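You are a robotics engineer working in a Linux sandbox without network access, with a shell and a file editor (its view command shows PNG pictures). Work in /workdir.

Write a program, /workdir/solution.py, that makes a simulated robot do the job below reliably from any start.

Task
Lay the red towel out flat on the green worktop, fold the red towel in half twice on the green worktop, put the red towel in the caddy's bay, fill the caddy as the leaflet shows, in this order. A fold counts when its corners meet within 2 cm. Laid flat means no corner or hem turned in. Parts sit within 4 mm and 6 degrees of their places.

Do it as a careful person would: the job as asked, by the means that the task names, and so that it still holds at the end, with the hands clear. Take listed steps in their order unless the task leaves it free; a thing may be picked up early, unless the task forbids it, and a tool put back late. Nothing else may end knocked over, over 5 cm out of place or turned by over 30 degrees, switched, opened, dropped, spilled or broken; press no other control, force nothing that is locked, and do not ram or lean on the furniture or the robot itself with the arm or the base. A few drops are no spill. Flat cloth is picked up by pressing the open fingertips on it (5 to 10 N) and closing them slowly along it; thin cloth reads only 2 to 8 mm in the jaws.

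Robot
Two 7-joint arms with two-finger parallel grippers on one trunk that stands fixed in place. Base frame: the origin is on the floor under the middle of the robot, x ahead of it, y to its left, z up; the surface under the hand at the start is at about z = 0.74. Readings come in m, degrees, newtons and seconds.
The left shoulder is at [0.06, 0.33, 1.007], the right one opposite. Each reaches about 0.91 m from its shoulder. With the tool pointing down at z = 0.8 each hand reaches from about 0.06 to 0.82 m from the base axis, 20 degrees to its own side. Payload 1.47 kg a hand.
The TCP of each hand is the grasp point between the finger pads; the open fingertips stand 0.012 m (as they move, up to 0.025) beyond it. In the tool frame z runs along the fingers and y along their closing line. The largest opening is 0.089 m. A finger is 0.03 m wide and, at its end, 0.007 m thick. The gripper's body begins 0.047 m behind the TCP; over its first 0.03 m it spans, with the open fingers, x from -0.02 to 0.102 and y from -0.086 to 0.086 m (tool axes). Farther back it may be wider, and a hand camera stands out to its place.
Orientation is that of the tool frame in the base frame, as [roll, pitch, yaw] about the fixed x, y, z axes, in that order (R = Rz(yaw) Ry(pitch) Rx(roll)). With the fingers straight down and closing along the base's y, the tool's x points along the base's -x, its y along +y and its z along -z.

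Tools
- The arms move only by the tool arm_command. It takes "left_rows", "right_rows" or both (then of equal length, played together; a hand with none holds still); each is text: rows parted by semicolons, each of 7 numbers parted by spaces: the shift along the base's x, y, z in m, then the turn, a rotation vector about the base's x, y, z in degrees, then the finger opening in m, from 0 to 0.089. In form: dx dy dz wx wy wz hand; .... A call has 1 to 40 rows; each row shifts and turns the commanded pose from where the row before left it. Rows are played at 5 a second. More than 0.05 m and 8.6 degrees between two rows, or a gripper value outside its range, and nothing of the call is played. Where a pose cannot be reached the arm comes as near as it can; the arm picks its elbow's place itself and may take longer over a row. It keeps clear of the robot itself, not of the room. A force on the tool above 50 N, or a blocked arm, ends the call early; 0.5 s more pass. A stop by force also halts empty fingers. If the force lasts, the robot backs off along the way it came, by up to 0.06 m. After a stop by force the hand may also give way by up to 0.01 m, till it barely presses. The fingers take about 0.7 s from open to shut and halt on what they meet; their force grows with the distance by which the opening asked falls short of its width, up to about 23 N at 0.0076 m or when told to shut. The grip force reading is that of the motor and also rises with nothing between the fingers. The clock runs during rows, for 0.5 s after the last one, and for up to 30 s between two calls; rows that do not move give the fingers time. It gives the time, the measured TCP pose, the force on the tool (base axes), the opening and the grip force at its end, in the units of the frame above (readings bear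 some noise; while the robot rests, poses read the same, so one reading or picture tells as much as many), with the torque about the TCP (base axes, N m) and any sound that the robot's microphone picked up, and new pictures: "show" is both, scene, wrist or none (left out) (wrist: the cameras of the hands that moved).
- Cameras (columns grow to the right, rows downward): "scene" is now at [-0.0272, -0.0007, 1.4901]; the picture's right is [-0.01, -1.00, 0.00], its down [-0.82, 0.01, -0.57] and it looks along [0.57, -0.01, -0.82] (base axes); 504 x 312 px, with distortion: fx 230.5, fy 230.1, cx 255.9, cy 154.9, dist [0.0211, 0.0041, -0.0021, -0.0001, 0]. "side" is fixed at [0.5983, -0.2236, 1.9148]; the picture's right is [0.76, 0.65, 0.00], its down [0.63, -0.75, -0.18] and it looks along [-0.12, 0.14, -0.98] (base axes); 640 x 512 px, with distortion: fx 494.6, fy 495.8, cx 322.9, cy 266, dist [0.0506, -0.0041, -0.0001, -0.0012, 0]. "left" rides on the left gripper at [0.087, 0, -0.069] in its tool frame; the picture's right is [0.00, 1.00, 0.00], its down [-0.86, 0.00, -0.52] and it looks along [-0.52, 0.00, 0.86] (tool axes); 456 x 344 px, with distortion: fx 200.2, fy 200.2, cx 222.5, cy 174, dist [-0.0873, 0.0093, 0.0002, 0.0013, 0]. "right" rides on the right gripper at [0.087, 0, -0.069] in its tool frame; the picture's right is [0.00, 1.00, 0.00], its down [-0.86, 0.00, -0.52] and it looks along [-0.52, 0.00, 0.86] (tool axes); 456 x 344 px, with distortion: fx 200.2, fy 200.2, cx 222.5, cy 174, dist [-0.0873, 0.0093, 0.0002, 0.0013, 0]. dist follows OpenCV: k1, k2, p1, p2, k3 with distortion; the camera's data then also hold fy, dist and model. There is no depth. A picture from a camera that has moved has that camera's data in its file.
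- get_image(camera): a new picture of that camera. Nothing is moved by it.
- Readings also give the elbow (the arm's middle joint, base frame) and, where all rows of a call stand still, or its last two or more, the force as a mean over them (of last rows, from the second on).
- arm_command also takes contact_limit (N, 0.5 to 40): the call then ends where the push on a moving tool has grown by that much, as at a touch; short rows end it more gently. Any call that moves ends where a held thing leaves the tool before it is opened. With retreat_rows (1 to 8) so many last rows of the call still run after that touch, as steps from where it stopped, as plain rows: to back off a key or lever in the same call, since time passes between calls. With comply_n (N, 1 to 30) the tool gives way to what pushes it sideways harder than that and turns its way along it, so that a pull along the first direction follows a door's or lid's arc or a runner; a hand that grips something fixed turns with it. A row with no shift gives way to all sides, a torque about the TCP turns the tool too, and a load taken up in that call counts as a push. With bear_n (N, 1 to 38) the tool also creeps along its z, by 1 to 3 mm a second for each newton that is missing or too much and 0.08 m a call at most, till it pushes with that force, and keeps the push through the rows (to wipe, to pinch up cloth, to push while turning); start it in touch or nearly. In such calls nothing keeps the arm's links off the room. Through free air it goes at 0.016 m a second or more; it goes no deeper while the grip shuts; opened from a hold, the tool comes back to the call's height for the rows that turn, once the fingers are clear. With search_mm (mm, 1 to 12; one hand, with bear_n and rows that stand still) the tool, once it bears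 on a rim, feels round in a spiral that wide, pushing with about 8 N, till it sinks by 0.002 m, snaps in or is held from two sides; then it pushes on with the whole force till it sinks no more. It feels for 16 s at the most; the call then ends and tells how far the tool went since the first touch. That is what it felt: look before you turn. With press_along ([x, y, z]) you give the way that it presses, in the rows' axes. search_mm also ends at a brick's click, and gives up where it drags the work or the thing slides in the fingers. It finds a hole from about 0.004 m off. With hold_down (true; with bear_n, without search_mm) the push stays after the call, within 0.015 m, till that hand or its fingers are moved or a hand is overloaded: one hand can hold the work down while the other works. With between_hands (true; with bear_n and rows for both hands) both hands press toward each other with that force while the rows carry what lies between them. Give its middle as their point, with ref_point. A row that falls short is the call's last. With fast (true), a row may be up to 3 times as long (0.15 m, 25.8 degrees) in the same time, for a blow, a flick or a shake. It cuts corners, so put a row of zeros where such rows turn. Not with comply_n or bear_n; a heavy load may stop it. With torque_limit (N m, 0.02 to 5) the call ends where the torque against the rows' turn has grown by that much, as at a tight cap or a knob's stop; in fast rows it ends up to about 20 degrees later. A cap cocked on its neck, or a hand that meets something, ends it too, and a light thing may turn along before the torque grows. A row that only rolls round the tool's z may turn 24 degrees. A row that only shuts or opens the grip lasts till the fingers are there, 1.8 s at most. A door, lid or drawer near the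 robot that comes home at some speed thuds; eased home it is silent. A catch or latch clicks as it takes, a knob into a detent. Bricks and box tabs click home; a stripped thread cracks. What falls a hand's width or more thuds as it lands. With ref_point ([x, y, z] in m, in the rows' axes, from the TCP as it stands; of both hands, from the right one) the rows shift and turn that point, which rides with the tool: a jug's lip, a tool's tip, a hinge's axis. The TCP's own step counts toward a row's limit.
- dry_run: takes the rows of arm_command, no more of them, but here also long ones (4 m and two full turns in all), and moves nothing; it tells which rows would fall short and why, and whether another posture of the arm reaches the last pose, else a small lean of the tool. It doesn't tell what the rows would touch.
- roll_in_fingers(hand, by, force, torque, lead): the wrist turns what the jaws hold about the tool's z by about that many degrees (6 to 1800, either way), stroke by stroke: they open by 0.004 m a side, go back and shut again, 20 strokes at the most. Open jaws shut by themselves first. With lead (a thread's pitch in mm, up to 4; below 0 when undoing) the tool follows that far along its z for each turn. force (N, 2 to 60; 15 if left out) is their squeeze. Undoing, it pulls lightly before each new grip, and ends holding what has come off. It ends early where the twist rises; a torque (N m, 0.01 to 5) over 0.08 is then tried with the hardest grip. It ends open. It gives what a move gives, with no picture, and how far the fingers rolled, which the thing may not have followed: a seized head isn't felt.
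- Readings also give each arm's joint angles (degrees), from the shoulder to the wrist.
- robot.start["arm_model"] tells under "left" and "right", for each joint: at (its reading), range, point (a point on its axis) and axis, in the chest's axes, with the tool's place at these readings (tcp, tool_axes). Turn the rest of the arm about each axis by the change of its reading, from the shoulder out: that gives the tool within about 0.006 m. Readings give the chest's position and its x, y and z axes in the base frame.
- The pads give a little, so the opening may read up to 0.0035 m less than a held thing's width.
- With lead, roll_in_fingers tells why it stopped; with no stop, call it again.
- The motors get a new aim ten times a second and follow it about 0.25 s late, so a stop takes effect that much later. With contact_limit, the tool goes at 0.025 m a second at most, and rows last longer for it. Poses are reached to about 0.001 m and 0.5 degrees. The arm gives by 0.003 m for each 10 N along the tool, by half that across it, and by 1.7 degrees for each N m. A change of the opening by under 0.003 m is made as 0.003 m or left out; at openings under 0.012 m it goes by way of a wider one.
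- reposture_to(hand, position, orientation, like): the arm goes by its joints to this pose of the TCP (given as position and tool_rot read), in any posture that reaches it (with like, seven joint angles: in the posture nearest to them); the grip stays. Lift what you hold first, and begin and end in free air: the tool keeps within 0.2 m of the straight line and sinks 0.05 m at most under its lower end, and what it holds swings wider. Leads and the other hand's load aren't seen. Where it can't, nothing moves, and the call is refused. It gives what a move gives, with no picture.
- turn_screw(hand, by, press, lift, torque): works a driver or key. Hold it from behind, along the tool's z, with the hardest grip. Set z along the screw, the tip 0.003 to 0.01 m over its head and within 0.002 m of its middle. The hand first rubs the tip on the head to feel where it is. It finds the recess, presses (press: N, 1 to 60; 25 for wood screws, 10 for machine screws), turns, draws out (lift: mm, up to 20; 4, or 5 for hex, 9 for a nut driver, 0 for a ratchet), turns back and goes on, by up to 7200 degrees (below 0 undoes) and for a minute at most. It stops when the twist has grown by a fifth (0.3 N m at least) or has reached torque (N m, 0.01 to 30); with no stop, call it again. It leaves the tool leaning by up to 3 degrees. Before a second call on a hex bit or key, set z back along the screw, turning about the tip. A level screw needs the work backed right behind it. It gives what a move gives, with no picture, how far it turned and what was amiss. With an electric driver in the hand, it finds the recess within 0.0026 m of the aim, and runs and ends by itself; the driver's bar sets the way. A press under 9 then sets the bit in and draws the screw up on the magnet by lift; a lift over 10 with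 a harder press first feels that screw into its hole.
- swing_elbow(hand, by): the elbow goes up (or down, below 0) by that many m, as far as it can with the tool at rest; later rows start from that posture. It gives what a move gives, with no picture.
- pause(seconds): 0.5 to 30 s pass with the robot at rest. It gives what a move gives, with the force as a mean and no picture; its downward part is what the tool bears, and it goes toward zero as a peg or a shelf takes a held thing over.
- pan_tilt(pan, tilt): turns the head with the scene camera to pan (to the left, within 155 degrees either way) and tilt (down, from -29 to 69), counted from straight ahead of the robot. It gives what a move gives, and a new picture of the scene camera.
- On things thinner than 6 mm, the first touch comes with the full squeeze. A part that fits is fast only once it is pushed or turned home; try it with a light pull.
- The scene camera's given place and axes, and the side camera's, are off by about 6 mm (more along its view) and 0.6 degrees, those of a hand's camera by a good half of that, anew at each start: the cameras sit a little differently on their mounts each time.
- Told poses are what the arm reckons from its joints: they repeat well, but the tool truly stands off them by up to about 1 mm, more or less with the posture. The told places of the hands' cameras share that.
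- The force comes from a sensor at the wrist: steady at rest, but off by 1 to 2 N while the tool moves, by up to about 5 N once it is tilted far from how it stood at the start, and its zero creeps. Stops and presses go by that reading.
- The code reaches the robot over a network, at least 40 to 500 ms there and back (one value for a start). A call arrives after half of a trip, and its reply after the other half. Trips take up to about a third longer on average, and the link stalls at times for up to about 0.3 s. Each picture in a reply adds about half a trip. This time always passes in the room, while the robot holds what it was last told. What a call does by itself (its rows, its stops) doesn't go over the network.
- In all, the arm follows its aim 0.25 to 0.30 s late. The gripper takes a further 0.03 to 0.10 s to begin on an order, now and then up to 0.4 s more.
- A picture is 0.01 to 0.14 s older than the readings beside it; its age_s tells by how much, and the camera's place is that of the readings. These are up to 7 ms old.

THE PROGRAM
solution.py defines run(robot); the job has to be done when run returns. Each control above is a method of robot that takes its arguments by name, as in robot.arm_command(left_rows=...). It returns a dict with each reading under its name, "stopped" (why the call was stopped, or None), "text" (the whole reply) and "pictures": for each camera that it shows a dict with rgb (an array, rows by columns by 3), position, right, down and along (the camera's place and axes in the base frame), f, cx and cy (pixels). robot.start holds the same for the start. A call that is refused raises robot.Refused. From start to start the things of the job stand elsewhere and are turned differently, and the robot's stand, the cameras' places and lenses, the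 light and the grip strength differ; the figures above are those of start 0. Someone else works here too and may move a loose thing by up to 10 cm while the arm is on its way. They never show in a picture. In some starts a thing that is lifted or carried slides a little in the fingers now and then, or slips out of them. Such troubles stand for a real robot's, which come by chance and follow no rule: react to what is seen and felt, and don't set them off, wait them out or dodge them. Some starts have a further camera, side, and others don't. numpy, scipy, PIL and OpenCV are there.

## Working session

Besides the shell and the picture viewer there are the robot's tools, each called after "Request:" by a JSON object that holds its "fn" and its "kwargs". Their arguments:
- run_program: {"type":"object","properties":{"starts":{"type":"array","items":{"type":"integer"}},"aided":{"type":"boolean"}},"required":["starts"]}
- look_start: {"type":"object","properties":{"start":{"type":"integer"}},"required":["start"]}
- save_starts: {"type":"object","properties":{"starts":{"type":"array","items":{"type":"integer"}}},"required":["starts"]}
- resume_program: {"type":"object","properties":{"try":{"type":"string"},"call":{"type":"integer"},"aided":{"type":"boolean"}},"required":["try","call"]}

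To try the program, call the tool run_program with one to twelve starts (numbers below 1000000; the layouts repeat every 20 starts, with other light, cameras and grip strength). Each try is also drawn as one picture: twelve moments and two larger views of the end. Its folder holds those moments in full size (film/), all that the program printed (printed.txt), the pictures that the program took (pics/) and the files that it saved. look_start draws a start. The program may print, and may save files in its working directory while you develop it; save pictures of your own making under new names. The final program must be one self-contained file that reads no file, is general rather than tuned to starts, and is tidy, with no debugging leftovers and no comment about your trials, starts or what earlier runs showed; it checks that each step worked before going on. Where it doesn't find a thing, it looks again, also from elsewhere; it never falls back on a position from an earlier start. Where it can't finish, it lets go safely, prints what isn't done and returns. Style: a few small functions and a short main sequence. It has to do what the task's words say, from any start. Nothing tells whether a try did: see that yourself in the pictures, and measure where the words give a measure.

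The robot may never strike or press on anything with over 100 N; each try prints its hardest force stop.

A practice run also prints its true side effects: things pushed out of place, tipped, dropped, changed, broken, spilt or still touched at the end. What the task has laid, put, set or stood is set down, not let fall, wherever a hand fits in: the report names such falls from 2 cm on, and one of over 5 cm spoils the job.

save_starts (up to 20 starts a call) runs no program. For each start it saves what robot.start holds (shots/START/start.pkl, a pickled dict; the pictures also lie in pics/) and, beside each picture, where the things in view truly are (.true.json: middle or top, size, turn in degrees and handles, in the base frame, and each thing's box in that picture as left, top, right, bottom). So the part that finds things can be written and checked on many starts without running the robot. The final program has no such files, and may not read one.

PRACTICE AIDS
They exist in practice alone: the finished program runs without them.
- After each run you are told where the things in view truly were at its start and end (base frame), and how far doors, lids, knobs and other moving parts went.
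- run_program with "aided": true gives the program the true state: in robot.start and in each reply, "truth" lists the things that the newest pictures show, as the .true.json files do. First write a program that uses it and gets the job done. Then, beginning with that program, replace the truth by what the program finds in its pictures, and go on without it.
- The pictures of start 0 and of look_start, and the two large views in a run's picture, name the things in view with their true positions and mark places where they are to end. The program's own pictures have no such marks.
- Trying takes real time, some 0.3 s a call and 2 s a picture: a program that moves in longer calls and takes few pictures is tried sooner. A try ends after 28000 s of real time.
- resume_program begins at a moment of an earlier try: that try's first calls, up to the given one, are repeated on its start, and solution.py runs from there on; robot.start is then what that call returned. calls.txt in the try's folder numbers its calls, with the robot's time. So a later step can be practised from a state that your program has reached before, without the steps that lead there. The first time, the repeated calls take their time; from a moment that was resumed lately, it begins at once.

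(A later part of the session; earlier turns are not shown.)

```bash
cd /workdir; cat src/g_towel.py
```

```text
# ---------------------------------------------------------------- pinching cloth

TOUCH = TABLE + 0.029
SIDE = {LEFT: 1, RIGHT: -1}
RIDGE = 0.052


def work_corner(scene):
    """The near right corner of the place where the towel is worked on."""
    return np.array([max(scene.room.front + 0.03, 0.27), free_from(scene) + 0.035])


def stand_aside(arms, scene):
    """Take the right hand, low down, out from under the left arm and out of its view."""
    travel(arms, RIGHT, pose((max(scene.room.front + 0.1, 0.35), free_from(scene) - 0.12), 0.87, 0, OPEN), 0.87)


def slide_fingers(arms, shifts, openings, force):
    """Go through openings with the fingertips pressed on the cloth, while each hand drifts by its shift."""
    shares = np.diff([openings[0]] + openings) / (openings[-1] - openings[0])
    sway = {hand: 0.0006 * unit(arms.at(hand)[3]) for hand in shifts}
    arms.play({hand: [[*(shift * share + sway[hand] * (-1) ** n), 0, 0, 0, 0, opening]
                      for n, (opening, share) in enumerate(zip(openings, shares))] for hand, shift in shifts.items()}, bear_n=force)


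def pinch(arms, grips, shifts, force=7):
    """Set the open fingertips on the cloth and close them along it."""
    arms.move({hand: [changed(grip, (0, 0, 0.025)), grip] for hand, grip in grips.items()})
    wide = next(iter(grips.values()))[6]
    slide_fingers(arms, shifts, [wide, *np.arange(wide, 0.0125, -0.007), 0, 0], force)


def smooth_out(arms, shifts, wide):
    """Open the fingers on the cloth so that they wipe the pinched ridge flat, and lift them off."""
    slide_fingers(arms, shifts, [0, 0, 0.013, *np.linspace(0.02, wide, int(wide / 0.009) + 1)], 3.5)
    arms.move({hand: [changed(arms.at(hand), (0, 0, 0.06))] for hand in shifts}, step=0.03)


def stroke(arms, scene, points, headings):
    """The poses that take the left hand's shut fingertips through these points and turn them so, with the hand best placed."""
    def cost(poses):
        if not all(wrist_allows(LEFT, p) and reachable(LEFT, p) for p in poses):
            return np.inf
        tight = max(0.03 - min(clearance(scene, p) for p in poses), 0)
        return 50 * tight + abs(poses[0][3] - arms.at(LEFT)[3]) / 300 + max(abs(p[3] - azimuth(LEFT, p)) for p in poses) / 200

    choices = [[over_tips(in_reach(LEFT, pose(xy, TOUCH + 0.005, heading + turn, 0))) for xy, heading in zip(points, headings)]
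               for turn in range(-360, 361, 90)]
    return min(choices, key=cost)


def drag(arms, poses):
    """Press the left hand's fingertips on the cloth at the first pose and draw it along through the others."""
    travel(arms, LEFT, changed(poses[0], z=0.81), 0.85)
    arms.move({LEFT: poses[:1]}, 0.02)
    arms.move({LEFT: poses[:1] * 3 + poses}, 0.018, bear_n=5)
    arms.move({LEFT: [changed(arms.at(LEFT), (0, 0, 0.06))]}, 0.03)


def has_cloth(arms, hand):
    return arms.opening[hand] == 0 and arms.width(hand) > 0.0013


def over_tips(p):
    """The pose moved so that its shut fingertips come where its TCP was."""
    return changed(p, -0.02 * attitude(p).apply(UP)[:2])


def holding(hand, xy, z, heading, lean=0):
    """The pose whose shut fingertips are over this place, leant so far to the left of the heading."""
    return over_tips(in_reach(hand, pose(xy, z, heading, 0, lean * unit(heading + 90)), heading if z < TOUCH + 0.01 else None))


def carry(arms, paths, step=0.035, rest=0):
    if arms.move(paths, step, rest) or not all(has_cloth(arms, hand) for hand in paths):
        raise Failed("the towel slipped")


def look_at_towel(arms, scene, hand, spot, height):
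    """The towel's outline, from over this spot or else from higher up over the whole free worktop."""
    for xy, up in ((spot, height), (work_corner(scene) + [0.15, 0.25], 0.55), (work_corner(scene) + [0.15, -0.1], 0.55)):
        try:
            return Cloth(look_from(arms, hand, xy, up), scene)
        except Failed as failure:
            missing = failure
    raise missing


def survey_towel(arms, scene):
    """The towel's outline; if the first view cuts it off, from higher up and over that side."""
    spot = work_corner(scene) + [0.18, 0.27]
    cloth = look_at_towel(arms, scene, LEFT, spot, 0.5)
    if cloth.visible.all():
        return cloth
    return look_at_towel(arms, scene, LEFT, spot + 0.07 * unit(bearing(cloth.edge[~cloth.visible].mean(0) - spot)), 0.56)


def let_towel_go(arms, scene):
    """Lower whatever the hands still hold onto the free worktop, and open them."""
    aloft = [hand for hand in SIDE if has_cloth(arms, hand) and arms.at(hand)[2] > TOUCH + 0.03]
    if aloft:
        middle = np.mean([arms.at(hand)[:2] for hand in aloft], axis=0)
        corner = work_corner(scene)
        shift = np.array([corner[0] + 0.15, max(middle[1], corner[1] + 0.06)]) - middle
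        arms.move({hand: [holding(hand, arms.at(hand)[:2] + shift, z, arms.at(hand)[3]) for z in (arms.at(hand)[2], TOUCH + 0.02)]
                   for hand in aloft}, 0.03)
    arms.move({hand: [changed(arms.at(hand), opening=0.055)] for hand in SIDE}, rest=2)
    arms.move({hand: [changed(arms.at(hand), (0, 0, up))] for hand, up in ((LEFT, 0.1), (RIGHT, 0.05))})


# ---------------------------------------------------------------- laying the towel flat

def flaw(tip):
    """How unlike a flat corner of the towel a tip of the outline is."""
    return abs(tip.angle - 92) / 50 + 100 * tip.bent + 30 * tip.blunt + 2 * max(tip.askew - 0.38, 0)


def tug(arms, scene, cloth, goal, inward):
    """Draw the towel to a goal by the tip that points most that way; the worktop's friction rolls its folds out."""
    rim = [Tip(xy, bearing(cloth.middle - xy), 180, 0.02, 0.01, 1) for xy in cloth.edge[cloth.visible][::30]]
    for tip in sorted(cloth.tips() + rim, key=lambda tip: flaw(tip) + abs(wrap(bearing(cloth.middle - tip.xy) - inward)) / 30):
        start = tip.xy + 0.03 * unit(tip.inward)
        turn = np.clip(wrap(inward + wrap(bearing(tip.xy - goal) - inward) / 3 - tip.inward), -80, 80)
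        poses = stroke(arms, scene, [start, goal], [tip.inward, tip.inward + turn])
        if start[0] > scene.room.front + 0.015 and length(poses[0][4:6]) < 35 and clearance(scene, poses[0]) > 0.005:
            log('draw', round(flaw(tip), 2), tip)  #DEV
            return drag(arms, poses)
    raise Failed("the towel lies out of reach")


def pull_end(arms, scene, cloth, end, goal):
    """Draw the open towel to a goal by the middle of its right (0) or left (1) end; gives its new outline."""
    heading = cloth.lengthwise()
    start = cloth.sides(heading)[0][end].mean(0) + (0.03, -0.03)[end] * unit(heading)
    drag(arms, stroke(arms, scene, [start, goal], [heading, 90]))
    return survey_towel(arms, scene)


def bring_in(arms, scene, cloth):
    """Draw the open towel to where it lies along the worktop and both hands reach it; gives its new outline."""
    goal = work_corner(scene) + [TOWEL_WIDTH / 2 + 0.035, 0.03]
    for _ in range(3):
        if abs(cloth.lengthwise() - 90) > 25 or cloth.middle[1] < goal[1] + 0.25:
            cloth = pull_end(arms, scene, cloth, 1, np.array([goal[0], min(goal[1] + 0.54, scene.room.left - 0.1)]))
        cloth = pull_end(arms, scene, cloth, 0, goal)
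        if abs(cloth.lengthwise() - 90) < 8 and cloth.edge[:, 0].min() > scene.room.front + 0.012:
            break
    return cloth


def scrape(arms, scene, cloth, place):
    """Draw the towel round till a place on its hem hangs over the worktop's front edge, which opens it, and back."""
    radius, start = max(length(place - cloth.middle) - 0.11, 0.05), bearing(place - cloth.middle) % 360
    hub = np.array([scene.room.front + 0.025 + radius, free_from(scene) + 0.27])
    turns = np.linspace(start, 180, 6)
    points = [middle + radius * unit(turn) for middle, turn in zip(np.linspace(cloth.middle, hub, 6), turns)]
    log('scrape', place, start)  #DEV
    drag(arms, stroke(arms, scene, points + [points[-1] + [0.16, 0]], [*turns, 180]))


def lay_flat(arms, scene):
    """Tug the towel toward each corner of the free worktop in turn, and open its hems, till it lies flat; gives its outline."""
    room = scene.room
    near, far = max(room.front + 0.07, 0.27), min(room.front + 0.4, 0.71)
    right = free_from(scene) + 0.04
    left = min(room.left - 0.1, right + 0.62)
    goals = [((near, right), 55), ((far, left), -125), ((far, right + 0.02), 125), ((near, left), -55)]
    stand_aside(arms, scene)
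    cloth = survey_towel(arms, scene)
    for goal, inward in goals * 4:
        if cloth.is_open():
            cloth = bring_in(arms, scene, cloth)
            log('laid')  #DEV
        if not cloth.is_open():
            tug(arms, scene, cloth, np.array(goal), inward)
        elif (place := cloth.turned_in()) is None:
            return cloth
        else:
            scrape(arms, scene, cloth, place)
        cloth = survey_towel(arms, scene)
    raise Failed("the towel did not come to lie flat")


# ---------------------------------------------------------------- folding

def fingertips(p):
    return p[:3] + 0.025 * attitude(p).apply(UP)


def tipped(point, heading, opening=0, lean=(0, 0)):
    """The pose whose fingertips are at this point."""
    p = pose(point, point[2], heading, opening, lean)
    return changed(p, p[:3] - fingertips(p))


def on_line(middle, z, heading, span):
    """The poses of both hands on the ends of a line, cameras facing apart."""
    ends = {hand: middle + side * unit(heading) * span / 2 for hand, side in SIDE.items()}
    return {hand: holding(hand, end, z, turnable(hand, end, heading + 90 - SIDE[hand] * 90)) for hand, end in ends.items()}


def pinch_ridge(arms, cloth, grips):
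    """Pinch the cloth with both hands at these poses, set right by a close look."""
    for hand, z in ((LEFT, 0.92), (RIGHT, 0.83)):
        travel(arms, hand, changed(grips[hand], z=z), 0.86)
    arms.move({hand: [changed(grip, z=0.83)] for hand, grip in grips.items()})
    grips = {hand: changed(grip, cloth.drift(arms.look(hand), grip[:2]), opening=RIDGE) for hand, grip in grips.items()}
    log('aim', [np.round(g[:2]*1000,1).tolist() for g in grips.values()])  #DEV
    for aside in (0, 0.003, -0.003):
        pinch(arms, {hand: changed(grip, aside * unit(grip[3] + 90)) for hand, grip in grips.items()}, dict.fromkeys(grips, np.zeros(2)))
        log('pinched', [arms.width(h) for h in grips])  #DEV
        grips = {hand: grip for hand, grip in grips.items() if not 0.0013 < arms.width(hand) < 0.008}
        if not grips:
            return
        smooth_out(arms, dict.fromkeys(grips, np.zeros(2)), RIDGE)
    raise Failed("the fold line could not be pinched")


def fold_lengthwise(arms, scene, flat):
    """Lift the towel by its long middle line, so that the halves hang together, and draw them out as a strip."""
    ends = flat.halving_line(90, 0.016)
    span, heading = length(ends[1] - ends[0]), bearing(ends[1] - ends[0])
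    pinch_ridge(arms, flat, on_line(ends.mean(0), TOUCH + 0.002, heading, span))
    hang_at, half = work_corner(scene) + [0.21, TOWEL_LENGTH / 2], TOWEL_WIDTH / 2
    path = (0, half + 0.006), (0.015, half - 0.015), (half + 0.02, 0.021), (half + 0.055, 0.003)
    legs = [on_line(ends.mean(0), 0.83, heading, span)] + [on_line(hang_at - [back, 0], TOUCH + up, 90, span) for back, up in path]
    carry(arms, {hand: [leg[hand] for leg in legs[:2]] for hand in SIDE}, 0.03, 3)
    carry(arms, {hand: [leg[hand] for leg in legs[2:]] for hand in SIDE}, 0.025)
    arms.move({LEFT: [changed(legs[-1][LEFT], (-0.3 * RIDGE, 0), opening=0.6 * RIDGE)]}, 0.006, 1)
    arms.move({LEFT: [changed(arms.at(LEFT), (-0.01, 0), z=0.92)]}, 0.025)
    SNAP(arms, 'doubled')  #DEV
    strip = look_at_towel(arms, scene, LEFT, hang_at - [0.08, 0], 0.4)
    along = strip.edge[:, 1] - hang_at[1]
    widths = [strip.edge[abs(along - end) < 0.025, 0].max(initial=0) - hang_at[0] + path[-1][0] for end in (0.18, -0.18)]
    log('widths', np.array(widths) * 1000)  #DEV


def take_end(arms):
    """Change the right hand's hold from the strip's corner to the middle of its end, with the left hand's help."""
    corner = np.append(fingertips(arms.at(RIGHT))[:2] + [0.04, 0], TABLE + 0.075)
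    carry(arms, {RIGHT: [tipped(corner, -90)]}, 0.02)
    astride = tipped(corner + [0, 0.036, -0.035], 90, 0.07, (0, -45))
    away = -0.09 * attitude(astride).apply(UP)
    travel(arms, LEFT, changed(astride, away), 0.9)
    arms.move({LEFT: [astride]}, 0.02)
    carry(arms, {LEFT: [changed(astride, opening=0.03), changed(astride, opening=0)]}, rest=2)
    arms.move({RIGHT: [tipped(corner, -90, 0.025)]}, rest=1)
    arms.move({RIGHT: [tipped(corner + [0, -0.05, 0.03], -90, 0.025)]}, 0.025)
    rise = np.array([0.03, 0, 0.137])
    take = tipped(corner + rise + [0, 0, -0.057], -90, 0, (0, 70))
    carry(arms, {LEFT: [changed(astride, rise, opening=0)]}, 0.025)
    for aside in (0.018, 0.028, 0.008):
        round_end = changed(take, (-aside, 0), opening=OPEN)
        arms.move({RIGHT: [changed(round_end, -0.09 * attitude(take).apply(UP))]}, rest=2)
        arms.look(RIGHT)  #DEV
        arms.move({RIGHT: [round_end]}, 0.02)
        arms.move({RIGHT: [changed(take, (-aside / 2, 0), opening=0.055), changed(take, opening=0.03), take]}, rest=2)
        log('pinched', [arms.width(h) for h in SIDE])  #DEV
        if 0.0024 < arms.width(RIGHT) < 0.0045:
            break
        arms.move({RIGHT: [changed(take, opening=0.05)]}, rest=1)
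    else:
        raise Failed("the strip's end was not caught")
    arms.move({LEFT: [changed(astride, rise, opening=0.03)]}, rest=1)
    arms.move({LEFT: [changed(astride, rise + away, opening=0.03)]}, 0.025)
    arms.look(RIGHT)  #DEV


def draw_strip(arms, scene):
    """Draw the strip straight, up to the caddy; gives the far corner of its free end and its bearing."""
    park(arms, LEFT)
    x, y, _ = fingertips(arms.at(RIGHT))
    goal = on_caddy(scene.caddy, box(*CADDY_HALF))[:, 1].max() - 0.03
    carry(arms, {RIGHT: [tipped((x, y - 0.03, TABLE + 0.19), -90), tipped((x, goal, TABLE + 0.17), 0)]}, 0.025)
    strip = look_at_towel(arms, scene, LEFT, (x + 0.02, goal + 0.29), 0.3)
    park(arms, LEFT)
    return strip.far_left()


def fold_over(arms, corner, heading, margins):
    """Turn the held end over onto the free one, again till the stripes show that they meet, and let go."""
    def at(across, along, z):
        return tipped(np.append(corner + turned([across, along], heading + 90), TABLE + z), heading - 90)

    hold, half = np.array([0.066, 0.043]), TOWEL_LENGTH / 2 - 0.005
    for attempt in range(3):
        across, reach = hold[0], half - hold[1]
        back = [at(across, half - 0.75 * reach, 0.55 * reach), at(across, half - 0.2 * reach, 0.95 * reach), at(across, half + 0.04, 0.9 * reach)]
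        arc = [at(across, half - ahead * reach, up * reach) for ahead, up in ((0, 1.1), (0.63, 0.8), (0.88, 0.45), (0.95, 0.2))]
        carry(arms, {RIGHT: (back if attempt else []) + arc + [at(*hold, 0.016)]}, 0.02, 1)
        beyond = overhang(arms.look(RIGHT), corner, heading + 90, margins)
        log('landing', hold * 1000, beyond * 1000)  #DEV
        if (abs(beyond + 0.003) < 0.012).all():
            break
        hold += (beyond + 0.003) * [1, 0.6]
    here, way = arms.at(RIGHT), unit(heading)
    arms.move({RIGHT: [changed(here, 0.008 * way, opening=0.02)]}, rest=2)
    arms.move({RIGHT: [changed(here, 0.045 * way, z=here[2] + up, opening=0.02) for up in (0, 0.07)]}, 0.012)


def fold_twice(arms, scene, flat):
    """Fold the flat towel along its length and then across it; gives the outline of the stack."""
    fold_lengthwise(arms, scene, flat)
    take_end(arms)
    corner, heading = draw_strip(arms, scene)
    log('corner', corner * 1000, heading, flat.margins() * 1000)  #DEV
    fold_over(arms, corner, heading, flat.margins())
    stack = look_at_towel(arms, scene, RIGHT, corner + turned([0.075, 0.1], heading + 90), 0.27)
    log('stack', np.ptp(stack.frame(0)[1], axis=0) * 1000)  #DEV
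    return stack


# ---------------------------------------------------------------- stowing

def stow(arms, scene, stack, fixed=0.044, wipe=0.044, press=True):
    """Take the stack by the end with its corners and draw it into the bay, in over the caddy's rim."""
    corner, heading = stack.far_left()
    grip = pose(corner + turned([0.028 + 0.044, 0.022], heading + 90), TOUCH + 0.005, heading, OPEN)
    travel(arms, RIGHT, changed(grip, z=0.84), 0.86)
    pinch(arms, {RIGHT: grip}, {RIGHT: fixed * unit(heading - 90)}, 10)
    log('pinched', [arms.width(RIGHT)])  #DEV
    SNAP(arms, 'gripped')  #DEV
    way = -45 + wrap(scene.caddy[2] + 90 + 45, 180)
    here = arms.at(RIGHT)

    def over_bay(ahead, z, lean, aside=0):
        return in_reach(RIGHT, pose(on_caddy(scene.caddy, BAY) + turned([ahead, -aside], way), z, way, 0, lean * unit(way)), way)

    lifted = [in_reach(RIGHT, changed(here, z=z, lean=lean * unit(here[3])), here[3]) for z, lean in ((0.82, 0), (1.0, 20))]
    carry(arms, {RIGHT: lifted + [over_bay(-0.1, 1.03, 30)]}, 0.03, 2)
    SNAP(arms, 'hanging')  #DEV
    carry(arms, {RIGHT: [over_bay(-0.1, 0.95, 30), over_bay(-0.01, 0.85, 25), over_bay(0.06, 0.8, 20), over_bay(0.085, 0.783, 15, 0.8 * wipe)]}, 0.02)
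    SNAP(arms, 'in bay')  #DEV
    if press:
        smooth_out(arms, {RIGHT: wipe * unit(way + 90)}, 0.088)
    else:
        here = arms.at(RIGHT)
        arms.move({RIGHT: [changed(here, wipe * unit(way + 90), opening=OPEN)]}, 0.005, 1)
        arms.move({RIGHT: [changed(arms.at(RIGHT), (0, 0, 0.06))]}, 0.03)
    look_from(arms, RIGHT, on_caddy(scene.caddy, BAY), 0.3); log('stowed')  #DEV
```

```bash
cd /workdir; cat src/e_scene.py src/f_cloth.py src/c_room.py
```

```text
# ---------------------------------------------------------------- keeping clear, looking about

def shell(low, high):
    """Points on the faces of a box, about 2 cm apart."""
    axes = [np.linspace(a, b, int((b - a) / 0.02) + 2) for a, b in zip(low, high)]
    points = np.stack(np.meshgrid(*axes), -1).reshape(-1, 3)
    return points[(np.isclose(points, low) | np.isclose(points, high)).any(1)]


HAND_BODY = np.vstack([shell((-0.02, -0.086, -0.077), (0.102, 0.086, -0.047)),
                       shell((-0.05, -0.06, -0.15), (0.115, 0.06, -0.077))])


def hand_points(p, load=None):
    half = max(p[6] / 2, load.radius if load else 0)
    finger = np.array([[x, half + y, z] for x in (-0.015, 0.015) for y, z in ((0.008, 0.015), (0.012, -0.015), (0.03, -0.045))])
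    points = [HAND_BODY, finger, finger * [1, -1, 1]]
    if load:
        points.append(surface([(0, load.radius), (0.04, load.radius)], Place(load.grip * UP, -UP)))
    return attitude(p).apply(np.vstack(points)) + p[:3]


def clearance(scene, p, load=None, but=None):
    """The gap between the hand with its load and the walls, leaflet, caddy and condiments other than one."""
    room, points = scene.room, hand_points(p, load)
    x, y, z = points.T
    leaflet = [0.94 * (room.leaflet_foot - x) + 0.34 * (z - TABLE), y - room.leaflet_left, room.right + 0.1 - y, z - TABLE - 0.27]
    caddy = [*(abs(turned(points[:, :2] - scene.caddy[:2], -scene.caddy[2])) - CADDY_HALF).T, z - RIM]
    gaps = [y - room.right, room.left - y, room.leaflet_foot + 0.2 - x, np.max(leaflet, axis=0), np.max(caddy, axis=0)]
    for item, place in scene.places:
        if item is not but:
            up = np.clip((points - place.foot) @ place.axis, 0, item.height - item.radius)
            gaps.append(length(points - place.foot - np.outer(up, place.axis)) - item.radius)
    return np.min(gaps)


def wrist_allows(hand, p):
    return abs(p[3] - azimuth(hand, p)) < 168


def viewpoint(hand, xy, height, heading=0.0):
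    """The pose whose camera sees this place from above, at this height over the worktop."""
    way = unit(heading)
    for lean in (20, 12, 4, -4, -12):
        back = 0.087 - 0.0015 * lean + height * np.tan(np.radians(lean - 15))
        p = pose(xy - way * back, TABLE + height - 0.095, heading, OPEN, way * lean)
        if wrist_out(hand, p) > 0.15:
            break
    return in_reach(hand, p)


def go_to_rest(arms, hands):
    arms.move({hand: [in_reach(hand, changed(arms.at(hand), z=1.1)), changed(REST[hand], z=1.15, heading=arms.at(hand)[3], lean=(0, 0))]
               for hand in hands})
    for hand in hands:
        arms.unwind(hand, REST[hand])


def travel(arms, hand, goal, over):
    """Go to a pose: up, across at no less than a height, and down; by way of the rest pose if the arm winds up."""
    def falls_short():
        start = arms.at(hand)
        return arms.move({hand: [in_reach(hand, changed(p, z=max(start[2], goal[2], over))) for p in (start, goal)] + [goal]})

    if falls_short() or arms.twisted(hand):
        log('RECOVER', hand)  #DEV
        go_to_rest(arms, [hand])
        if falls_short():
            raise Failed(f"the {hand} hand did not get to its place")


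def look_from(arms, hand, xy, height, heading=0.0, over=0.95):
    travel(arms, hand, viewpoint(hand, np.asarray(xy, float), height, heading), over)
    return arms.look(hand)


Scene = namedtuple("Scene", "room caddy places")
REST = {LEFT: pose((0.33, 0.3), 1.27, 0, OPEN, (20, 0)), RIGHT: pose((0.33, -0.33), 1.27, 0, OPEN, (20, 0))}


def park(arms, hand):
    travel(arms, hand, in_reach(hand, pose((0.38, 1.1 * SHOULDER[hand][1]), 1.12, 0, OPEN)), 0.95)


def get_ready(arms):
    """Bring both hands to rest above the worktop, cameras forward, and survey it."""
    go_to_rest(arms, REST)
    views = {hand: arms.look(hand) for hand in REST}
    room = find_room(views.values())
    return Scene(room, locate_caddy(arms, room, [views[RIGHT]]), [])


def locate_caddy(arms, room, views=(), empty=range(4)):
    spots = [(room.front + x, room.right + y) for x, y in ((0.17, 0.45), (0.22, 0.35), (0.2, 0.55))]
    for view in chain(views, (look_from(arms, RIGHT, spot, 0.42) for spot in spots)):
        caddy = find_caddy(view, room, empty)
        if caddy is not None:
            return caddy
    raise Failed("the caddy was not found")


def calibrate(arms, scene, hand):
    """Find where the hand's camera sits, from its fingertips against the bare worktop."""
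    for x, y in ((0.2, 0.0), (0.26, 0.05), (0.23, -0.03)):
        spot = (scene.room.front + x, free_from(scene) + 0.1 + y)
        travel(arms, hand, in_reach(hand, pose(spot, 0.86, 0, OPEN)), 1.05)
        shift, contrast = camera_shift(arms.look(hand), arms.width(hand))
        log('shift', hand, shift * 1000, contrast)  #DEV
        if contrast > 0.3 and length(shift) < 0.015:
            arms.camera_shift[hand] = shift
            break
    park(arms, hand)


def free_from(scene):
    """The y from which the worktop, to the left of the caddy and the leaflet, is free for the towel."""
    return max(on_caddy(scene.caddy, box(*CADDY_HALF))[:, 1].max() + 0.04, scene.room.leaflet_left + 0.08)


# ---------------------------------------------------------------- seeing the towel

TOWEL_LENGTH, TOWEL_WIDTH, STRIPE_PITCH = 0.45, 0.30, 0.05
Tip = namedtuple("Tip", "xy inward angle blunt bent askew")


class Cloth:
    """The towel's outline on the worktop, as a view shows it, with a point each millimetre."""

    def __init__(self, view, scene):
        room = scene.room
        self.plan = plan = Plan(view, (room.front - 0.06, free_from(scene) - 0.2), (room.front + 0.57, room.left), TABLE + 0.002)
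        off_caddy = (abs(turned(plan.xy - scene.caddy[:2], -scene.caddy[2])) > CADDY_HALF + 0.012).any(-1)
        off_leaflet = (plan.xy[..., 0] < room.leaflet_foot - 0.015) | (plan.xy[..., 1] > room.leaflet_left + 0.03)
        cover = np.exp(plan.light - worktop_nearby(plan, plan.light)) * (plan.red + 1.5 * plan.blue)
        red = ((cover > 0.37) | (plan.red > 0.6)) & ndimage.binary_dilation(plan.red > 0.6, iterations=13)
        red &= off_caddy & off_leaflet & (plan.xy[..., 0] > room.front + 0.004)
        patches = blobs(ndimage.binary_opening(ndimage.binary_closing(red, iterations=2), iterations=2), 1500)
        if not patches:
            raise Failed("the towel was not found")
        self.mask = ndimage.binary_fill_holes(patches[0])
        self.middle, self.area = plan.xy[self.mask].mean(0), self.mask.sum() * plan.step ** 2
        cells = max(cv2.findContours(np.uint8(self.mask), cv2.RETR_EXTERNAL, cv2.CHAIN_APPROX_NONE)[0], key=len)[:, 0, ::-1]
        self.edge = evenly(ndimage.gaussian_filter1d(plan.low + cells * plan.step, 1.5, axis=0, mode="wrap"))
        self.visible = plan.sample(ndimage.binary_erosion(plan.seen, iterations=5) * 1.0, self.edge) > 0.5

    def tips(self):
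        """The pointed places of the outline."""
        before, after = (np.roll(self.edge, k, axis=0) - self.edge for k in (25, -25))
        opening = (bearing(before.T) - bearing(after.T)) % 360
        sharpest = (opening == ndimage.minimum_filter1d(opening, 45, mode="wrap")) & (opening < 140)
        in_view = ndimage.minimum_filter1d(self.visible, 51, mode="wrap")
        return [self.tip_at(index) for index in np.flatnonzero(sharpest & in_view)]

    def tip_at(self, index):
        sides = [self.edge.take(index + way * np.arange(8, 45), axis=0, mode="wrap") for way in (-1, 1)]
        middles = [side.mean(0) for side in sides]
        ways = [np.linalg.svd(side - m)[2][0] for side, m in zip(sides, middles)]
        ways = [way * np.sign(way @ (m - self.edge[index])) for way, m in zip(ways, middles)]
        bent = max(np.std((side - m) @ turned(way, 90)) for side, m, way in zip(sides, middles, ways))
        meeting = middles[0] + ways[0] * np.linalg.lstsq(np.array([ways[0], -ways[1]]).T, middles[1] - middles[0], rcond=None)[0][0]
        near = self.edge.take(index + np.arange(-20, 21), axis=0, mode="wrap")
        angle = (bearing(ways[0]) - bearing(ways[1])) % 360
        inward = bearing(ways[1]) + angle / 2
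        xy = near[(near @ unit(inward)).argmin()]
        return Tip(xy, inward, angle, length(near - meeting).min(), bent, self.askew(xy + 0.04 * unit(inward), inward + 45))

    def askew(self, xy, heading):
        """How little the stripes round a place run along and across a heading, from 0 to 2."""
        near = ndimage.binary_erosion(self.mask & self.plan.seen, iterations=4) & (length(self.plan.xy - xy) < 0.045)
        along, across = np.gradient(self.plan.red)
        slope = (along + 1j * across)[near] * np.exp(-1j * np.radians(heading))
        return 1 - np.sum(abs(slope) ** 2 * np.cos(4 * np.angle(slope))) / (np.sum(abs(slope) ** 2) + 1e-9)

    def frame(self, heading):
        """The bearing, near this one, of a side of the rectangle round the outline, and the outline along and across it."""
        heading += wrap(cv2.minAreaRect(np.float32(self.edge * 1000))[2] - heading, 90)
        return heading, turned(self.edge - self.middle, -heading)

    def lengthwise(self):
        """The bearing, from 0 to 180, of the outline's longer sides."""
        heading, local = self.frame(0)
        return (heading + 90 * np.ptp(local, axis=0).argmax()) % 180

    def thread(self, heading):
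        """A map of the distance along the weave in about this direction, read from the stripes that cross it."""
        plain = (self.plan.xy - self.middle) @ unit(heading)
        inner = ndimage.binary_erosion(self.mask, iterations=3) & self.plan.seen
        wave = np.where(inner, self.plan.red - self.plan.red[inner].mean(), 0) * np.exp(-2j * np.pi * plain / STRIPE_PITCH)
        wave = ndimage.gaussian_filter(wave, 22)
        usual = wave[inner].mean()
        return plain + (np.angle(usual) + np.angle(wave / usual)) * STRIPE_PITCH / (2 * np.pi)

    def sides(self, heading):
        """For the outline's two sides that face against and along a heading: their points and their places on the weave."""
        heading, local = self.frame(heading)
        low, high = local.min(0), local.max(0)
        between = (local[:, 1] > low[1] + 0.035) & (local[:, 1] < high[1] - 0.035)
        sides = [self.edge[between & (way * local[:, 0] > 0)] for way in (-1, 1)]
        thread = self.thread(heading)
        return sides, [self.plan.sample(thread, side) for side in sides], thread

    def is_open(self):
        return self.area > 0.86 * TOWEL_LENGTH * TOWEL_WIDTH

    def turned_in(self):
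        """Where the outline falls most short of a rectangle of the weave that has the towel's size; None if it lies flat."""
        heading = self.lengthwise()
        (_, ends, along), (_, hems, across) = self.sides(heading), self.sides(heading + 90)
        low = np.array([np.percentile(places[0], 25) for places in (ends, hems)])
        high = np.array([np.percentile(places[1], 75) for places in (ends, hems)])
        full = outline((low + high) / 2 + box(*(high - low) / 2), 100)
        shown = np.stack([self.plan.sample(thread, self.edge) for thread in (along, across)], -1)
        gaps = np.nan_to_num(length(full[:, None] - shown), nan=1)
        worst = gaps[gaps.min(1).argmax()]
        log('flat', round(worst.min() * 1000, 1), high - low)  #DEV
        if worst.min() > 0.0075 or (high - low < [TOWEL_LENGTH - 0.017, TOWEL_WIDTH - 0.017]).any() or not self.visible.all():
            return self.edge[worst.argmin()]
        return None

    def halving_line(self, heading, inset):
        """The ends, so far inside the outline, of the thread in about this direction that halves the cloth."""
        _, ends, thread = self.sides(heading + 90)
        half = np.mean([np.median(end) for end in ends])
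        heading = self.frame(heading)[0]
        inside = [side + way * inset * unit(heading) for side, way in zip(self.sides(heading)[0], (1, -1))]
        return np.array([side[np.argsort(abs(self.plan.sample(thread, side) - half))[:15]].mean(0) for side in inside])

    def margins(self):
        """The places on the weave of the near side and of the right end."""
        return np.array([np.median(self.sides(heading)[1][0]) for heading in (0, 90)])

    def far_left(self):
        """The corner between the outline's far side and its left end, and the bearing of that side."""
        tip, heading = self.edge[(self.edge @ unit(55)).argmax()], 90.0
        for reach in (0.03, 0.012, 0.006):
            across, along = turned(self.edge - tip, -heading - 90).T
            side, end = (abs(across) < reach) & (abs(along - 0.085) < 0.07), (abs(along) < reach) & (abs(across - 0.05) < 0.035)
            if min(side.sum(), end.sum()) < 30:
                raise Failed("the towel's end is out of shape")
            slope, offset = np.polyfit(along[side], across[side], 1)
            tip, heading = tip + turned([offset, np.median(along[end])], heading + 90), heading - np.degrees(slope)
        return tip, heading

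    def drift(self, view, xy):
        """How far a closer view shows the cloth round a place from where this one does."""
        close = Plan(view, xy - 0.08, xy + 0.08, self.plan.z, 0.002)

        def likeness(shift):
            both = np.array([close.red, self.plan.sample(self.plan.red, close.xy - shift)]).reshape(2, -1)
            return np.corrcoef(both[:, np.isfinite(both).all(0)])[0, 1]

        shift = climb(likeness, np.zeros(2), 0.003)
        log('drift', shift * 1000, round(likeness(shift), 2))  #DEV
        if not likeness(shift) > 0.7:
            raise Failed("the towel has been moved")
        return shift


def overhang(view, corner, heading, margins):
    """How far a top layer with these margins reaches beyond the sides that leave a corner along and across a heading."""
    plan = Plan(view, corner - 0.2, corner + 0.2, TABLE + 0.006)
    local = turned(plan.xy - corner, -heading)
    window = plan.seen & (abs(local - [0.065, 0.125]) < 0.05).all(-1) & (plan.red > 0.1)
    if window.sum() < 2000:
        raise Failed("the fold did not come to lie on the towel")
    pale = np.maximum(np.median(plan.red[window]) - plan.red[window], 0)
    wave = -pale @ np.exp(-2j * np.pi * local[window] / STRIPE_PITCH)
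    return wrap(np.angle(wave) * STRIPE_PITCH / (2 * np.pi) - margins, STRIPE_PITCH)


def evenly(loop):
    """A closed line with its points a millimetre apart."""
    loop = np.vstack([loop, loop[:1]])
    along = np.append(0, np.cumsum(length(np.diff(loop, axis=0))))
    return np.stack([np.interp(np.arange(0, along[-1], 0.001), along, values) for values in loop.T], -1)


# ---------------------------------------------------------------- worktop and caddy

Room = namedtuple("Room", "front right left leaflet_foot leaflet_left")
RIM, HOLE_FLOOR = TABLE + 0.034, TABLE + 0.006
CADDY_HALF = np.array([0.137, 0.142])
RACK_EDGE = 0.062
BAY = np.array([-0.034, 0.0])
HOLES = np.array([[0.0992, 0.1037], [0.0992, 0.0327], [0.0992, -0.0374], [0.0992, -0.1037]])
HOLE_RADII = (0.0242, 0.0242, 0.0195, 0.0195)


def find_room(views):
    """The worktop's front and ends and the leaflet's foot, from the green in views of both halves."""
    plans = [Plan(view, (0.1, -0.95), (1.0, 0.95), step=0.004) for view in views]
    green = np.any([ndimage.gaussian_filter(np.nan_to_num(abs(p.red) + abs(p.blue), nan=1), 1) < 0.14 for p in plans], axis=0)
    green = np.any(blobs(ndimage.binary_opening(green, iterations=2), 400) or [green], axis=0)
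    x, y = plans[0].xy[:, 0, 0], plans[0].xy[0, :, 1]
    across = green.sum(0) > 25
    if across.sum() < 150:
        raise Failed("the worktop was not found")
    right, left = y[across][[0, -1]]
    front = np.percentile(x[green.argmax(0)][across], 10)
    foot = np.percentile(x[-1 - green[::-1].argmax(0)][across & (abs(y - right - 0.26) < 0.07)], 85)
    beside_leaflet = green[abs(x - foot - 0.025) < 0.015].any(0) & (y > right + 0.35)
    return Room(front, right, left, foot, y[beside_leaflet.argmax()])


def on_caddy(caddy, points):
    """Base-frame places of points given in the frame of the caddy, which is [x, y, yaw]."""
    return caddy[:2] + turned(points, caddy[2])


def caddy_template(yaw, step):
    """Weights that are positive on the caddy's rack and rim, negative in its holes and round it."""
    cells = turned(grid((-0.22, -0.22), (0.22 + step / 2,) * 2, step), -yaw)
    outside = (abs(cells) - CADDY_HALF).max(-1)
    holes = np.any([length(cells - hole) < radius for hole, radius in zip(HOLES, HOLE_RADII)], axis=0)
    wood = (outside < 0) & ((outside > -0.007) | (cells[..., 0] > RACK_EDGE))
    weights = np.where(holes, -2.0, wood * 1.0) - 0.7 * ((outside > 0.003) & (outside < 0.02))
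    return np.float32(weights / weights.clip(0).sum())


def step_up(plan, layer, low, high, usual):
    """How much a layer rises from some points to others; one strong rise counts as 1."""
    return np.nansum(np.tanh((plan.sample(layer, high) - plan.sample(layer, low)) / usual))


def hole_contrast(plan, xy, index, margin):
    return step_up(plan, plan.light, xy + circle(HOLE_RADII[index] - margin), xy + circle(HOLE_RADII[index] + margin), 0.6)


def caddy_contrast(plan, caddy, margin, empty):
    """How well the caddy's outer edge and its empty holes lie on edges in the plan."""
    outside, inside = (on_caddy(caddy, outline(box(*CADDY_HALF + m), 16)) for m in (margin, -margin))
    holes = on_caddy(caddy, HOLES)
    return 0.5 * step_up(plan, plan.red, outside, inside, 0.3) + sum(hole_contrast(plan, holes[i], i, margin) for i in empty)


def find_caddy(view, room, empty=range(4)):
    """The caddy's place, or None."""
    coarse = Plan(view, (room.front - 0.15, room.right), (room.front + 0.5, room.right + 1.0), RIM, 0.004)
    wood = (abs(coarse.red - 0.39) < 0.14) & (abs(coarse.blue + 0.12) < 0.15) & (coarse.light > -0.5)
    wood = np.float32(wood & (coarse.xy[..., 0] > room.front - 0.03))
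    matches = np.array([cv2.matchTemplate(wood, caddy_template(yaw, 0.004), cv2.TM_CCORR) for yaw in range(0, 360, 4)])
    turn, *cell = np.unravel_index(matches.argmax(), matches.shape)
    log('caddy match', matches.max())  #DEV
    if matches.max() < 0.3:
        return None
    caddy = np.array([*(coarse.low + 0.22 + np.array(cell) * 0.004), 4.0 * turn])
    fine = Plan(view, caddy[:2] - 0.22, caddy[:2] + 0.22, RIM)
    for margin in (0.004, 0.0015):
        caddy = climb(lambda c: caddy_contrast(fine, c, margin, empty), caddy, np.array([1, 1, 300]) * margin)
    return caddy
```

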